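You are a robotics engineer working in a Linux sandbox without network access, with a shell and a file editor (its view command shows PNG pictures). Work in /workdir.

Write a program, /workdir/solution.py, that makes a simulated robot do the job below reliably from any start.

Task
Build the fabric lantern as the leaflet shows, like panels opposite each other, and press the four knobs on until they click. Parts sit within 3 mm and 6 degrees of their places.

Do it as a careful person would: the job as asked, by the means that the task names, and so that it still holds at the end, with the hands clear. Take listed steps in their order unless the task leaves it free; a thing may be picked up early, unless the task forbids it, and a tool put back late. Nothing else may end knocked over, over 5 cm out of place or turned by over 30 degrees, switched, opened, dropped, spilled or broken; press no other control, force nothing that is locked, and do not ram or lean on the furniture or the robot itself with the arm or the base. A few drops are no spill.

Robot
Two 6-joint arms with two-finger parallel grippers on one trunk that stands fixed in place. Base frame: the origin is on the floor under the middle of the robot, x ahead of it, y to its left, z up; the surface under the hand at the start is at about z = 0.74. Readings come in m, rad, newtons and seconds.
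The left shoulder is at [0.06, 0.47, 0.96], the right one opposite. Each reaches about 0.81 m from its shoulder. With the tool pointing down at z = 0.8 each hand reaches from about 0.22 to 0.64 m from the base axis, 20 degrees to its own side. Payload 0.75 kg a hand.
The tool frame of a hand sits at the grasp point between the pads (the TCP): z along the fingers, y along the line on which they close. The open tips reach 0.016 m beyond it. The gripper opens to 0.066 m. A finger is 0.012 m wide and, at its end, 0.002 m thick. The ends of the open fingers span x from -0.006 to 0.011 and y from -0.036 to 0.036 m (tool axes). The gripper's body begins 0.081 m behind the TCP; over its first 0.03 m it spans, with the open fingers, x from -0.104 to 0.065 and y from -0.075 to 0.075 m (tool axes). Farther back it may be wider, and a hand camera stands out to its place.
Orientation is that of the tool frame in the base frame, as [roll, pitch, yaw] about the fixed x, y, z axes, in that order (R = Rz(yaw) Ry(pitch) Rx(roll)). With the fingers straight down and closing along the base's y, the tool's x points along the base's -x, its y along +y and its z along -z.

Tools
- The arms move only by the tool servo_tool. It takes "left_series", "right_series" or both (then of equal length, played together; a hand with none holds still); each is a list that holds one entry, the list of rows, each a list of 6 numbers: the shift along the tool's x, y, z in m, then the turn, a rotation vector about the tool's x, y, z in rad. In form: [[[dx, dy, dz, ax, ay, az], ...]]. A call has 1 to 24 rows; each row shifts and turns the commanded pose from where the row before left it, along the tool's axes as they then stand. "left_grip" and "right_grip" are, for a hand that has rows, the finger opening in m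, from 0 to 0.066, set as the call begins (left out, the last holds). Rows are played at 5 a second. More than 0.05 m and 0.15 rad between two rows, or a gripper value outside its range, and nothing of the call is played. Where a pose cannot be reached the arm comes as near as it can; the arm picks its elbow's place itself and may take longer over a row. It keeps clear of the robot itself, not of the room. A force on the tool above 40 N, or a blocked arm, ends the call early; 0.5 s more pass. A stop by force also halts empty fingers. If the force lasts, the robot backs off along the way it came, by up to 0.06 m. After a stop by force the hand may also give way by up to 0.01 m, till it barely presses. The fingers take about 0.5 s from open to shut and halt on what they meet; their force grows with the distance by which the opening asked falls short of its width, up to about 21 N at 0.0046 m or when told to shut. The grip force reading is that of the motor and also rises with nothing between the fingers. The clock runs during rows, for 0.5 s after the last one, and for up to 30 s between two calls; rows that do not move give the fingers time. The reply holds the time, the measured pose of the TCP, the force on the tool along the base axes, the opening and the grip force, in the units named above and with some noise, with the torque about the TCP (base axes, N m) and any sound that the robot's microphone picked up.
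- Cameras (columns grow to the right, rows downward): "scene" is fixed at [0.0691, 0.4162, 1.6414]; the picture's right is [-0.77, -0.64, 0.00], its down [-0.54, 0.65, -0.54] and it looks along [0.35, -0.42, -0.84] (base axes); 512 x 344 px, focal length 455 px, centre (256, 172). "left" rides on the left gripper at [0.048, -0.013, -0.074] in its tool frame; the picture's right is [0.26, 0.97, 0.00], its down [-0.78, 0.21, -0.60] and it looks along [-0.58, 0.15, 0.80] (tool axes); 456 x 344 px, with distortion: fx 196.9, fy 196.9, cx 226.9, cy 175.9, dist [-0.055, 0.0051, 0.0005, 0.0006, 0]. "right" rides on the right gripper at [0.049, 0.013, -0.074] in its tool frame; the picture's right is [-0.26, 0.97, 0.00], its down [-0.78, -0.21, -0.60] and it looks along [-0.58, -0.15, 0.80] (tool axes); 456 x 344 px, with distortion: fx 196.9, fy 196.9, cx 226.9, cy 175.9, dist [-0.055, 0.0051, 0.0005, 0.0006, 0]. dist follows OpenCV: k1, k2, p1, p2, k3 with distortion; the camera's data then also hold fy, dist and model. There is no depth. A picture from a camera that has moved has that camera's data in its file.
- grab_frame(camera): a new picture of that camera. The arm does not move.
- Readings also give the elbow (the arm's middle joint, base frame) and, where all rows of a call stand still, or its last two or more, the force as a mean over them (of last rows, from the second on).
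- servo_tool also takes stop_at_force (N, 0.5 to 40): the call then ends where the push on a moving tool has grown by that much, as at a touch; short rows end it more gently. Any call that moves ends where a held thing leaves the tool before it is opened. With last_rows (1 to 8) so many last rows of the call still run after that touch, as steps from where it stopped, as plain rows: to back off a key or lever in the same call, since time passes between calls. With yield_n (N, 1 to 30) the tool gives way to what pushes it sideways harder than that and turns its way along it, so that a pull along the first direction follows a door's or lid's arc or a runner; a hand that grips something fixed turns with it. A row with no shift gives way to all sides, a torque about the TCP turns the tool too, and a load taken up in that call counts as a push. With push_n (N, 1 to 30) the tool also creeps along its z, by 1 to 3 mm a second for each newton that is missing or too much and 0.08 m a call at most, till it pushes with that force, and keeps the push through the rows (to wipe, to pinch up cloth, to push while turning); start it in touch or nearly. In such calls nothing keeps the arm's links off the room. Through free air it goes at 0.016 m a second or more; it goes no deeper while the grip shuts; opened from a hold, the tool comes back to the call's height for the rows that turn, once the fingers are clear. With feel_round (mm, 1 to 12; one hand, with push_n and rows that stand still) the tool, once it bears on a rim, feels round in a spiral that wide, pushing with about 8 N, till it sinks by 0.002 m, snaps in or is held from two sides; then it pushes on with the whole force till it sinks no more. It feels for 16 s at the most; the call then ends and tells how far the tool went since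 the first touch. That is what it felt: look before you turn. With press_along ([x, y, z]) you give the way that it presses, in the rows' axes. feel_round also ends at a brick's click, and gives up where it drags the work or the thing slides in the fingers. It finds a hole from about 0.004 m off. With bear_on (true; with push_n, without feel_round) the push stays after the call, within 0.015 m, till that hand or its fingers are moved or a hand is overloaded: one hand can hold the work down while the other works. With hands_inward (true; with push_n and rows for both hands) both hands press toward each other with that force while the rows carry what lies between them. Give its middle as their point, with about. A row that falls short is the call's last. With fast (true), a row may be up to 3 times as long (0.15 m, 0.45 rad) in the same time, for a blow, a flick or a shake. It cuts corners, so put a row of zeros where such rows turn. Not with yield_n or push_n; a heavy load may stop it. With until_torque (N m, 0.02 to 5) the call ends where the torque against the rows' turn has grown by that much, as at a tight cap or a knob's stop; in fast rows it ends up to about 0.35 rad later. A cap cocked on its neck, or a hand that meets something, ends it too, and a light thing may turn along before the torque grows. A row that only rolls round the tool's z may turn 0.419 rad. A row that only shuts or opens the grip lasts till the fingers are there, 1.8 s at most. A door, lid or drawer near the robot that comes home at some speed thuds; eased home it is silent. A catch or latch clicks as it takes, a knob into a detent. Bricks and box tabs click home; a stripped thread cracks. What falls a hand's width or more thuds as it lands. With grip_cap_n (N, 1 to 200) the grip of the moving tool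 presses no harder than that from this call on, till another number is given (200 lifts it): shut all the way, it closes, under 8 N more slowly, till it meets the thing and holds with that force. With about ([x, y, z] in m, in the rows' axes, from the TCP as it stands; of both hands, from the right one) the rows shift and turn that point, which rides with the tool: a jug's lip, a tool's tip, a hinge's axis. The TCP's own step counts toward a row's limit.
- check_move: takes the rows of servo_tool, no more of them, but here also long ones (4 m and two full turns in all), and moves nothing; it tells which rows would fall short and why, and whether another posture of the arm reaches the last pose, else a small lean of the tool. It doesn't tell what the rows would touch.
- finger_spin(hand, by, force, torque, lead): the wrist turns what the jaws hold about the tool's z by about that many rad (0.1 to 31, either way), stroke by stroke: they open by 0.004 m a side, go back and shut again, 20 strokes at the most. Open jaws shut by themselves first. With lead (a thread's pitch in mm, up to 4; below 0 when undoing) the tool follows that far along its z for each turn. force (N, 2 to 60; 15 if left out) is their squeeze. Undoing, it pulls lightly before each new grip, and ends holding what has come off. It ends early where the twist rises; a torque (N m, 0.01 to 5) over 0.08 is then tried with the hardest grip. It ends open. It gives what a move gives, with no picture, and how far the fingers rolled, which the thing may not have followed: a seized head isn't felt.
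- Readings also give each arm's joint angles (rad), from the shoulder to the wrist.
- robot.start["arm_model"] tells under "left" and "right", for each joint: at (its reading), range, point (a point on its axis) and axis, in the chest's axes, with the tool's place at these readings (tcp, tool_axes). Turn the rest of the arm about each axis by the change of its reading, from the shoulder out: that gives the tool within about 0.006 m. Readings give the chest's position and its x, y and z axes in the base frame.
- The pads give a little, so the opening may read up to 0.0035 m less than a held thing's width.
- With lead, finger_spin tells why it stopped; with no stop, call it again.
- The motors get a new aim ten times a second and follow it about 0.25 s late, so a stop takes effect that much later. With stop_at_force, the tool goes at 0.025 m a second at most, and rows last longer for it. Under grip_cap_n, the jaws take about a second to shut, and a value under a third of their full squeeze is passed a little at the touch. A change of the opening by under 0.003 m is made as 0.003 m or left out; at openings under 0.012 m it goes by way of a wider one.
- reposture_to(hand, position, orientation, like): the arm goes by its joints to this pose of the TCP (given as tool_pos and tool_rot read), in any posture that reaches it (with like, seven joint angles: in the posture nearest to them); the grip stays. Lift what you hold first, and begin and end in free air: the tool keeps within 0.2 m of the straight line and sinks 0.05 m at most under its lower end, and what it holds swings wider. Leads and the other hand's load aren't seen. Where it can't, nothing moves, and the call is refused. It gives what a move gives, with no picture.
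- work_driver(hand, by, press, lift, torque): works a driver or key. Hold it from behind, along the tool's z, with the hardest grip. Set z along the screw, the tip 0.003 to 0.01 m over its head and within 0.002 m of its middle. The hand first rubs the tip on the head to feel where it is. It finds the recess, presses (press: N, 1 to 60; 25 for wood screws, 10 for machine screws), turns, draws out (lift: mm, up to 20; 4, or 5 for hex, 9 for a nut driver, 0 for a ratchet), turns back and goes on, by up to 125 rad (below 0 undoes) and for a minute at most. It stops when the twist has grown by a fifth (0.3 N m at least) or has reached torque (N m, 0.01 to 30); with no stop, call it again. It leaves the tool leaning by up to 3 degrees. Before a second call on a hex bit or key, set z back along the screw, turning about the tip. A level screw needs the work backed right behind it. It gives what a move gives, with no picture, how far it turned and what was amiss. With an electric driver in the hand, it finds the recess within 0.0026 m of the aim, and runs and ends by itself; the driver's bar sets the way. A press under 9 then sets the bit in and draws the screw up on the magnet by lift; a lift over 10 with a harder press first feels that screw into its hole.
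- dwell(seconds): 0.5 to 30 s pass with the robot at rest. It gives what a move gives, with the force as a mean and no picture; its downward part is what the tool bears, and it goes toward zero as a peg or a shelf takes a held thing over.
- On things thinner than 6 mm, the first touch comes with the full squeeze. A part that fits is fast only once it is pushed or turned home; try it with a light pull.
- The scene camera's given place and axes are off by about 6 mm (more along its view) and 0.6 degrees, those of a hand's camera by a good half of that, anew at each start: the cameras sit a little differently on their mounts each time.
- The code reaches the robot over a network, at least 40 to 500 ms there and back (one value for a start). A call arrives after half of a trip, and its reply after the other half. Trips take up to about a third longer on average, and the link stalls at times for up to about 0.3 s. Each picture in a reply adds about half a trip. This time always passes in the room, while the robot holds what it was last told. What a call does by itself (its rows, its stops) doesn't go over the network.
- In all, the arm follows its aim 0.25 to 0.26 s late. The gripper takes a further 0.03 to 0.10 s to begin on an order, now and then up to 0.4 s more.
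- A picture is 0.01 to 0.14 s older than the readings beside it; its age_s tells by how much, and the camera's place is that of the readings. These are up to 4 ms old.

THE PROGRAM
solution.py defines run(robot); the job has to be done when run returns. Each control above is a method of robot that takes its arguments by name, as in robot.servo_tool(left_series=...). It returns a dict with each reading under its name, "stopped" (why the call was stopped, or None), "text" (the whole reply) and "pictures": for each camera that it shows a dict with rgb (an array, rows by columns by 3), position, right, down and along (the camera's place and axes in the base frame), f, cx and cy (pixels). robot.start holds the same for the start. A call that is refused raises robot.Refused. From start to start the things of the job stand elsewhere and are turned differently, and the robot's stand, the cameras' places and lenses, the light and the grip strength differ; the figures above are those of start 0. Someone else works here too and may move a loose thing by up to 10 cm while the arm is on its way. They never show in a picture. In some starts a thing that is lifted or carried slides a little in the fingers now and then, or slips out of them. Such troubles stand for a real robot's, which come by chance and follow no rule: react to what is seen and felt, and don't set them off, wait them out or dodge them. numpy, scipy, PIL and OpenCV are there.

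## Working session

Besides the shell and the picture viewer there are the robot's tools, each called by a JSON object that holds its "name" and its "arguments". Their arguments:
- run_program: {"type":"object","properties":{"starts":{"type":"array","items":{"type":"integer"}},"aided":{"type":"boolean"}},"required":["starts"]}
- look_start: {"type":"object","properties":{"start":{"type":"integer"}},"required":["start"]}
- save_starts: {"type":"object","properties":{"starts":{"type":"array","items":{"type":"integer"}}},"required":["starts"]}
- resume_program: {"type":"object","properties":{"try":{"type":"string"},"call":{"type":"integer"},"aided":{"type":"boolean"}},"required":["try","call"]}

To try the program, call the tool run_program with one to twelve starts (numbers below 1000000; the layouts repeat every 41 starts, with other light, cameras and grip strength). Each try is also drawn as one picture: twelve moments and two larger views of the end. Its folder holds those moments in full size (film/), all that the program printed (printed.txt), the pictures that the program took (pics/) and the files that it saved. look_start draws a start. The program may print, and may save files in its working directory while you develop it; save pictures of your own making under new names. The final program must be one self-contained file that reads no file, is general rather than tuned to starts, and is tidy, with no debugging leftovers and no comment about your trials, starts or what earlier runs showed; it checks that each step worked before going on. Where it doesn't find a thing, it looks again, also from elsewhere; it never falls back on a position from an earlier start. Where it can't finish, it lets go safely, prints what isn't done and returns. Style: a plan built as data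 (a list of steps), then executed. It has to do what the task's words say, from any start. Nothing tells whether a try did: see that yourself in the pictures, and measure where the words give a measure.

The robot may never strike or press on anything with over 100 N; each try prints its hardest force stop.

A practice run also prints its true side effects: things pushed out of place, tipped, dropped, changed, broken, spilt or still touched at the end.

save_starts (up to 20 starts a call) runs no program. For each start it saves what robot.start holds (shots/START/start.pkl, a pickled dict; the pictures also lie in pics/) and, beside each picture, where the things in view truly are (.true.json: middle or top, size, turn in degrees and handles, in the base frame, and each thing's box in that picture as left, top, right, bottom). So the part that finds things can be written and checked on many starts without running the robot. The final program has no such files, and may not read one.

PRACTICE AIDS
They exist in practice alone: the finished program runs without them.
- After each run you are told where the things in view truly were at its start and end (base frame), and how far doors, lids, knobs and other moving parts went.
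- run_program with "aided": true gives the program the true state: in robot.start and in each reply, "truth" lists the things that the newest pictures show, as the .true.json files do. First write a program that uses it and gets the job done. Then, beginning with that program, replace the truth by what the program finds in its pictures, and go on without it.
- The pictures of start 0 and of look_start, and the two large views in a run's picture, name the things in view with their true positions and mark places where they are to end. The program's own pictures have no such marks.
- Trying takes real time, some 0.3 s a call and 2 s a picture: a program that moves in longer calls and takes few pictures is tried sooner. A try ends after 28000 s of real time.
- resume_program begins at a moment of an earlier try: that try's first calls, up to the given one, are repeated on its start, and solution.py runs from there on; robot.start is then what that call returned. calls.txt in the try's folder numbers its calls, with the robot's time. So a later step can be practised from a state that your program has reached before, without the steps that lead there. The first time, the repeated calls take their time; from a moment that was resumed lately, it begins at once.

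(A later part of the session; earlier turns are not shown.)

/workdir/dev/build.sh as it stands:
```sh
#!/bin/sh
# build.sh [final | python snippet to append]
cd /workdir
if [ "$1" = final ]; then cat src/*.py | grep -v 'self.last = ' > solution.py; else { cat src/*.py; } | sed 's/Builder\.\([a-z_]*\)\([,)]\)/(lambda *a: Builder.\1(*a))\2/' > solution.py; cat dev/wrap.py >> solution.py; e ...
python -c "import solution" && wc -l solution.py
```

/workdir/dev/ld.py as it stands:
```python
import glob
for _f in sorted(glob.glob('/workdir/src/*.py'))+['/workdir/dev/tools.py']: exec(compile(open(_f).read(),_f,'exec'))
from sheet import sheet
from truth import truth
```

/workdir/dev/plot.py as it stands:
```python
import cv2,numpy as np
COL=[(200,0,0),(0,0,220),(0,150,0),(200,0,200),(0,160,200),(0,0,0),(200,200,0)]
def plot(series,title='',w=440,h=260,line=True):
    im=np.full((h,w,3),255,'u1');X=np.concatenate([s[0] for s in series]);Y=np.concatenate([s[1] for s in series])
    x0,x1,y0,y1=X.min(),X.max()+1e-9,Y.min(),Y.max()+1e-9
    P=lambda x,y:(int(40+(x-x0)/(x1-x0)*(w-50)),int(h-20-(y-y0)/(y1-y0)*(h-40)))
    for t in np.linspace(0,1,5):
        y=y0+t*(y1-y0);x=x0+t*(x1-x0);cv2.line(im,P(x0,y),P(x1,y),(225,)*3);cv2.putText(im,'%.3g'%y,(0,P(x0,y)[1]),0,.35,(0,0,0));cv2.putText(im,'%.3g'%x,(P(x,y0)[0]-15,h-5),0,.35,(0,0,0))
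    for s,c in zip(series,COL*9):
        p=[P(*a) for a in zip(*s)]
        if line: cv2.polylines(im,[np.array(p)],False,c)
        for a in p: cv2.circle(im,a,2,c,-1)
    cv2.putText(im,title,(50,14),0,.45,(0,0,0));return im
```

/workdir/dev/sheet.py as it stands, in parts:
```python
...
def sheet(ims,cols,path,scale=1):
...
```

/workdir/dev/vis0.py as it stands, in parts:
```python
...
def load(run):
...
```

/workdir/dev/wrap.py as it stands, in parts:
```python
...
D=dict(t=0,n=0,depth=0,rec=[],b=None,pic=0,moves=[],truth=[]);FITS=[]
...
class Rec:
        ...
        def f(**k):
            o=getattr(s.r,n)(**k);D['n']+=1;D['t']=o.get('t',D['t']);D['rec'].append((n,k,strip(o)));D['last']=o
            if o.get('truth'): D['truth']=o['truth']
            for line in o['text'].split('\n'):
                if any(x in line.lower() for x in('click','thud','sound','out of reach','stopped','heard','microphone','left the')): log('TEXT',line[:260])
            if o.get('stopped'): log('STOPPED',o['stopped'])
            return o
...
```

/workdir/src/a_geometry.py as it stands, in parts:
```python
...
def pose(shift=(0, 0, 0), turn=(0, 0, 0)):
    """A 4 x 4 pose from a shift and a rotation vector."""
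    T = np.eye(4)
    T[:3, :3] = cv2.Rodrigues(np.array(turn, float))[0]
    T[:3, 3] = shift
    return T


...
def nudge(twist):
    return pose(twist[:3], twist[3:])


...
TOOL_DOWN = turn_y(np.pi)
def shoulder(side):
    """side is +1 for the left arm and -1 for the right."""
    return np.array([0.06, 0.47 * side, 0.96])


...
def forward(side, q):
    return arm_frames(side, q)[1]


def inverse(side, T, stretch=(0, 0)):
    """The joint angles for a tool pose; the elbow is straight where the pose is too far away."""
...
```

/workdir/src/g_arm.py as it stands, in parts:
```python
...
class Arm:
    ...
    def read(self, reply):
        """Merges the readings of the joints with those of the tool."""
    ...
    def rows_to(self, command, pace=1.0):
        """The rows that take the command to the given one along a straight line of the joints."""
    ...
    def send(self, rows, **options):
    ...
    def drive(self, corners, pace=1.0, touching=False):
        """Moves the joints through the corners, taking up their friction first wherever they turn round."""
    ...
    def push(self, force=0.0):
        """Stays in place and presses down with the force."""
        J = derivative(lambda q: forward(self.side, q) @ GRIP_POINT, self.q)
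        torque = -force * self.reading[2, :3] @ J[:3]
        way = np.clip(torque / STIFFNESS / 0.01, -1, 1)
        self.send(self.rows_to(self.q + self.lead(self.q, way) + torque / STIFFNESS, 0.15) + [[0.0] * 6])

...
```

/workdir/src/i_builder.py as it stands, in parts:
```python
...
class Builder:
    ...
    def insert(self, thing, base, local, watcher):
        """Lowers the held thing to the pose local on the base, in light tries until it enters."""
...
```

View /workdir/v/b.png

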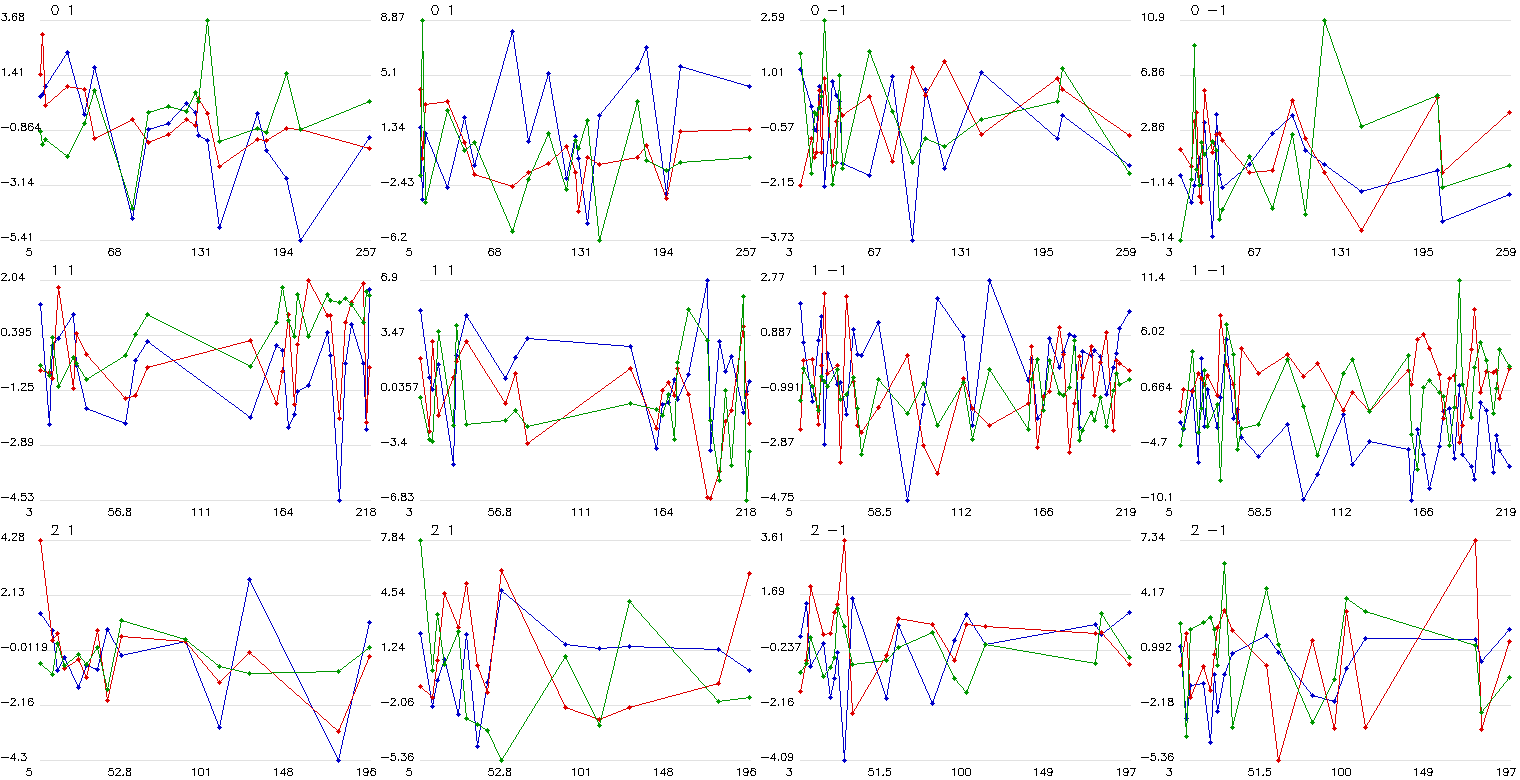

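```bash
cd /workdir; cat > /tmp/x.py <<'E'
def _run(r):
    global log
    log=lambda *a:None
    b=Builder(r);a=b.arms[1];sd=-1
    T=pose(shoulder(sd)*[1,1,0],(0,0,-.1))@pose((.45,0,1.04))@TOOL_DOWN
    a.drive([inverse(sd,T)]);a.push(0)
    def test(name,f,n=9):
        X=[];t=D['t']
        for i in range(n):
            f(i);X.append((a.q-a.command)*1e3)
        X=np.array(X);print(name,'sd',X.std(0),'j4',X[:,4],'dt %.1f'%((D['t']-t)/n))
    def rows(R,**k):
        C=forward(sd,a.command)
        for x in R: C=C@nudge(np.array(x,float))
        a.command=inverse(sd,C);a.send([[float(y) for y in x] for x in R],**k)
    Z=[0]*6
    test('zero',lambda i:rows([Z,Z]))
    for s in(1e-5,3e-4,1e-3,3e-3): test('z %g'%s,lambda i:rows([[0,0,s*(-1)**i,0,0,0],Z]))
    for s in(1e-4,2e-3): test('ry %g'%s,lambda i:rows([[0,0,0,0,s*(-1)**i,0],Z]))
    test('there and back',lambda i:rows([[0,0,.003,0,0,0],[0,0,-.003,0,0,0],Z]))
    test('many small',lambda i:rows([[0,0,3e-4*(-1)**i,0,0,0]]*10+[Z]))
    test('other hand',lambda i:b.arms[0].send([[0,0,.002*(-1)**i,0,0,0]]))
    def rep(c):
        a.command=c;T=forward(sd,c)
        a.read(r.reposture_to(hand='right',position=T[:3,3].tolist(),orientation=Rotation.from_matrix(T[:3,:3]).as_euler("xyz").tolist(),like=np.insert(c,2,0).tolist()))
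    c=a.command.copy()
    test('rep same',lambda i:rep(c))
    test('rep j4',lambda i:rep(c+np.eye(6)[4]*.01*(-1)**i))
    test('rep big',lambda i:rep(c+np.array([0,.03,.03,0,.03,0])*(-1)**i))
E
dev/build.sh "$(cat /tmp/x.py)"
```

```text
1855 solution.py
```

{"name": "run_program", "arguments": {"starts": [3], "aided": true}}

```text
start 3: the program ran to its end; ended at 143 s after 121 calls; force stops 0; side effects: none; picture: runs/016_start3/film.png
truly, at the start (base frame, m): lantern base middle [0.311, -0.286, 0.752], turned 9.0 degrees; brass candle cup middle [0.522, -0.069, 0.75], turned 32.0 degrees; battery candle middle [0.606, 0.076, 0.769], turned 21.0 degrees; grooved post middle [0.567, 0.379, 0.835], turned -168.0 degrees; red lantern panel middle [0.558, -0.185, 0.815], turned -29.0 degrees; grooved post middle [0.578, 0.328, 0.835], turned 102.0 degrees; cream lantern panel middle [0.538, -0.222, 0.815], turned -29.0 degrees; grooved post middle [0.588, 0.277, 0.835], turned 102.0 degrees; red lantern panel middle [0.515, -0.264, 0.815], turned -29.0 degrees; grooved post middle [0.598, 0.226, 0.835], turned -168.0 degrees; cream lantern panel middle [0.488, -0.311, 0.815], turned -29.0 degrees; lantern top frame middle [0.489, 0.06, 0.768], turned 92.0 degrees; red knob middle [0.469, 0.215, 0.749], turned -141.0 degrees; red knob middle [0.367, 0.046, 0.749], turned -74.0 degrees; red knob middle [0.36, 0.102, 0.749], turned 68.0 degrees; red knob middle [0.432, 0.367, 0.749], turned -69.0 degrees
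truly, at the end (base frame, m): lantern base middle [0.311, -0.286, 0.752], turned 9.0 degrees; brass candle cup middle [0.522, -0.069, 0.75], turned 32.0 degrees; battery candle middle [0.606, 0.076, 0.769], turned 21.0 degrees; grooved post middle [0.567, 0.379, 0.835], turned -168.0 degrees; red lantern panel middle [0.558, -0.185, 0.815], turned -29.0 degrees; grooved post middle [0.578, 0.328, 0.835], turned 102.0 degrees; cream lantern panel middle [0.538, -0.222, 0.815], turned -29.0 degrees; grooved post middle [0.588, 0.277, 0.835], turned 102.0 degrees; red lantern panel middle [0.515, -0.264, 0.815], turned -29.0 degrees; grooved post middle [0.598, 0.226, 0.835], turned -168.0 degrees; cream lantern panel middle [0.488, -0.311, 0.815], turned -29.0 degrees; lantern top frame middle [0.489, 0.06, 0.768], turned 92.0 degrees; red knob middle [0.469, 0.215, 0.749], turned -141.0 degrees; red knob middle [0.367, 0.046, 0.749], turned -74.0 degrees; red knob middle [0.36, 0.102, 0.749], turned 68.0 degrees; red knob middle [0.432, 0.367, 0.749], turned -69.0 degrees
```

```bash
cd /workdir; cat runs/016*/log.txt
```

```text
zero sd [0.3 0.2 0.7 0.1 0.2 0. ] j4 [0.7 0.7 0.6 1.  1.  1.  1.  1.1 1.1] dt 1.1
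z 1e-05 sd [0.5 0.1 0.1 0.2 0.1 0.8] j4 [1.2 0.9 0.9 0.9 1.  0.9 1.  1.  1. ] dt 1.1
z 0.0003 sd [0.2 0.1 0.6 0.  0.8 0.9] j4 [2.5 1.5 2.4 1.4 2.4 2.9 3.9 2.8 3.8] dt 1.1
z 0.001 sd [0.1 0.2 1.8 0.  2.2 0.1] j4 [ 3.4 -0.   1.8 -1.5  3.4  2.   5.4  3.7  5.6] dt 1.1
z 0.003 sd [0.2 0.4 5.7 0.2 2.4 0.1] j4 [7.2 0.3 5.1 1.7 3.9 0.3 3.9 0.4 4.9] dt 1.1
ry 0.0001 sd [0.1 0.3 1.8 0.  1.4 0. ] j4 [4.8 4.5 3.6 3.7 3.7 4.  4.  0.4 1.7] dt 1.1
ry 0.002 sd [0.1 0.8 1.1 0.  1.4 0. ] j4 [-1.1  1.8 -1.   1.8 -1.   1.7 -1.   1.8 -1. ] dt 1.1
there and back sd [0.4 0.1 0.4 0.8 0.4 0. ] j4 [1.  0.9 1.2 1.1 1.1 0.7 1.1 1.8 1.9] dt 1.3
many small sd [0.3 0.2 5.2 0.3 2.7 0.4] j4 [ 4.  -1.3  2.5 -0.8  7.4  0.7  1.9 -1.3  3.9] dt 2.9
other hand sd [0.  0.1 0.  0.  0.  0. ] j4 [4.  4.  4.  4.  4.  3.9 3.9 3.9 3.9] dt 0.9
rep same sd [0.1 0.2 0.9 0.1 0.7 0. ] j4 [3.9 3.7 2.5 2.  2.  2.1 2.1 2.1 2.2] dt 0.9
rep j4 sd [0.1 0.2 0.5 1.2 4.1 0. ] j4 [-5.9  0.4 -5.5  5.4  1.1  2.4  2.5  7.2 -0.9] dt 0.9
rep big sd [ 0.3 12.7  8.3  0.8  5.   0. ] j4 [ 1.7  1.  -1.8  7.6 -2.1  5.8 -5.   9.5 -5. ] dt 0.9
```

```bash
cd /workdir; cat > /tmp/x.py <<'E'
def _run(r):
    global log
    log=lambda *a:None
    b=Builder(r);a=b.arms[1];sd=-1
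    T=pose(shoulder(sd)*[1,1,0],(0,0,-.1))@pose((.45,0,1.04))@TOOL_DOWN
    a.drive([inverse(sd,T)]);a.push(0);OUT=[];Z=[[0.]*6]
    def ramp(name,d,n,parts=1,**k):
        X=[];c=a.command.copy()
        for i in range(n):
            R=[]
            for p in range(parts): R+=a.rows_to(a.command+np.array(d)*1e-3/parts)
            a.send(R+Z,**k);X.append(np.r_[a.command-c,a.q-a.command,D['last']['right_wrist_force'],D['last']['right_torque']]*1e3)
        OUT.append((name,np.array(X)));a.push(0)
    ramp('j4 +1',[0,0,0,0,1,0],45)
    ramp('j4 -3',[0,0,0,0,-3,0],25)
    ramp('j4 +6',[0,0,0,0,6,0],15)
    ramp('j1 +1',[0,1,0,0,0,0],40)
    ramp('j1 -4',[0,-4,0,0,0,0],20)
    ramp('j3 +2',[0,0,0,2,0,0],25)
    ramp('j0 +1',[1,0,0,0,0,0],25)
    ramp('j5 +4',[0,0,0,0,0,4],25)
    ramp('j5 +30 j4 +1',[0,0,0,0,1,30],15)
    pickle.dump(OUT,open('out.pkl','wb'))
E
dev/build.sh "$(cat /tmp/x.py)"; cat > /tmp/p.py <<'E'
exec(open('/workdir/dev/ld.py').read())
from plot import plot
O=pickle.load(open(sorted(glob.glob('/workdir/runs/*/out.pkl'))[-1],'rb'))
sheet([plot([(np.arange(len(X)),X[:,6+j]-X[0,6+j]*(j in(1,2))) for j in range(6)],n,w=500,h=300) for n,X in O],3,'/workdir/v/b.png')
E
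```

```text
1849 solution.py
```

{"name": "run_program", "arguments": {"starts": [3], "aided": true}}

```text
start 3: the program ran to its end; ended at 267 s after 248 calls; force stops 0; side effects: none; picture: runs/017_start3/film.png
truly, at the start (base frame, m): lantern base middle [0.311, -0.286, 0.752], turned 9.0 degrees; brass candle cup middle [0.522, -0.069, 0.75], turned 32.0 degrees; battery candle middle [0.606, 0.076, 0.769], turned 21.0 degrees; grooved post middle [0.567, 0.379, 0.835], turned -168.0 degrees; red lantern panel middle [0.558, -0.185, 0.815], turned -29.0 degrees; grooved post middle [0.578, 0.328, 0.835], turned 102.0 degrees; cream lantern panel middle [0.538, -0.222, 0.815], turned -29.0 degrees; grooved post middle [0.588, 0.277, 0.835], turned 102.0 degrees; red lantern panel middle [0.515, -0.264, 0.815], turned -29.0 degrees; grooved post middle [0.598, 0.226, 0.835], turned -168.0 degrees; cream lantern panel middle [0.488, -0.311, 0.815], turned -29.0 degrees; lantern top frame middle [0.489, 0.06, 0.768], turned 92.0 degrees; red knob middle [0.469, 0.215, 0.749], turned -141.0 degrees; red knob middle [0.367, 0.046, 0.749], turned -74.0 degrees; red knob middle [0.36, 0.102, 0.749], turned 68.0 degrees; red knob middle [0.432, 0.367, 0.749], turned -69.0 degrees
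truly, at the end (base frame, m): lantern base middle [0.311, -0.286, 0.752], turned 9.0 degrees; brass candle cup middle [0.522, -0.069, 0.75], turned 32.0 degrees; battery candle middle [0.606, 0.076, 0.769], turned 21.0 degrees; grooved post middle [0.567, 0.379, 0.835], turned -168.0 degrees; red lantern panel middle [0.558, -0.185, 0.815], turned -29.0 degrees; grooved post middle [0.578, 0.328, 0.835], turned 102.0 degrees; cream lantern panel middle [0.538, -0.222, 0.815], turned -29.0 degrees; grooved post middle [0.588, 0.277, 0.835], turned 102.0 degrees; red lantern panel middle [0.515, -0.264, 0.815], turned -29.0 degrees; grooved post middle [0.598, 0.226, 0.835], turned -168.0 degrees; cream lantern panel middle [0.488, -0.311, 0.815], turned -29.0 degrees; lantern top frame middle [0.489, 0.06, 0.768], turned 92.0 degrees; red knob middle [0.469, 0.215, 0.749], turned -141.0 degrees; red knob middle [0.367, 0.046, 0.749], turned -74.0 degrees; red knob middle [0.36, 0.102, 0.749], turned 68.0 degrees; red knob middle [0.432, 0.367, 0.749], turned -69.0 degrees
```

```bash
cd /workdir; cat runs/017*/log.txt; python /tmp/p.py
```

```text
(no output)
```

View /workdir/v/b.png

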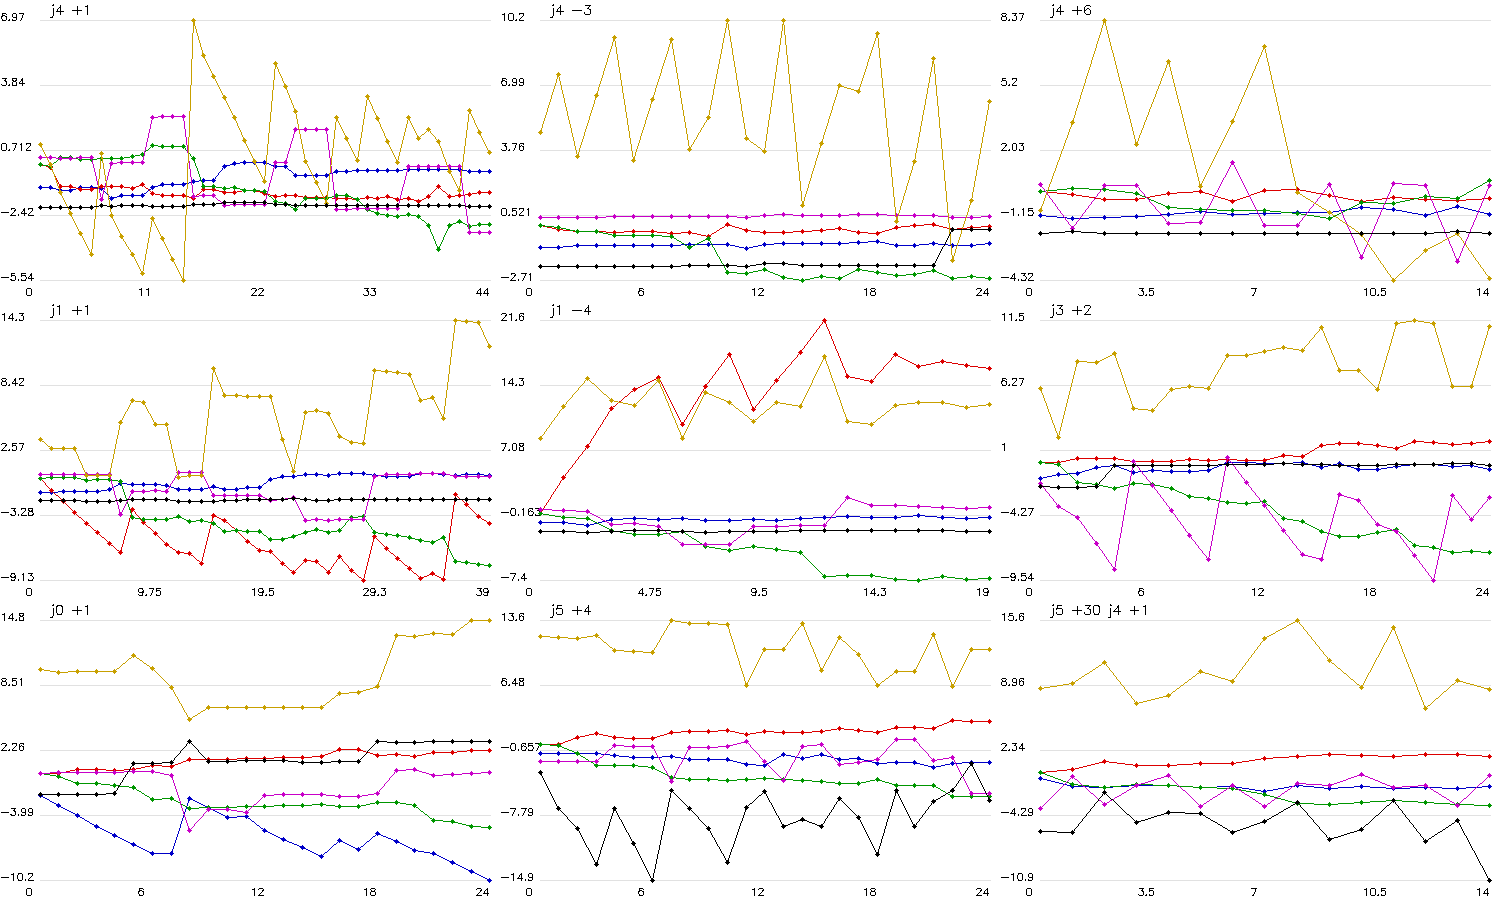

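```bash
cd /workdir; wc -l src/*.py
```

```text
  165 src/a_geometry.py
  150 src/b_shapes.py
   97 src/c_picture.py
  232 src/d_frames.py
   97 src/e_finding.py
  201 src/f_world.py
  269 src/g_arm.py
  132 src/h_planning.py
  338 src/i_builder.py
   46 src/j_plan.py
 1727 total
```

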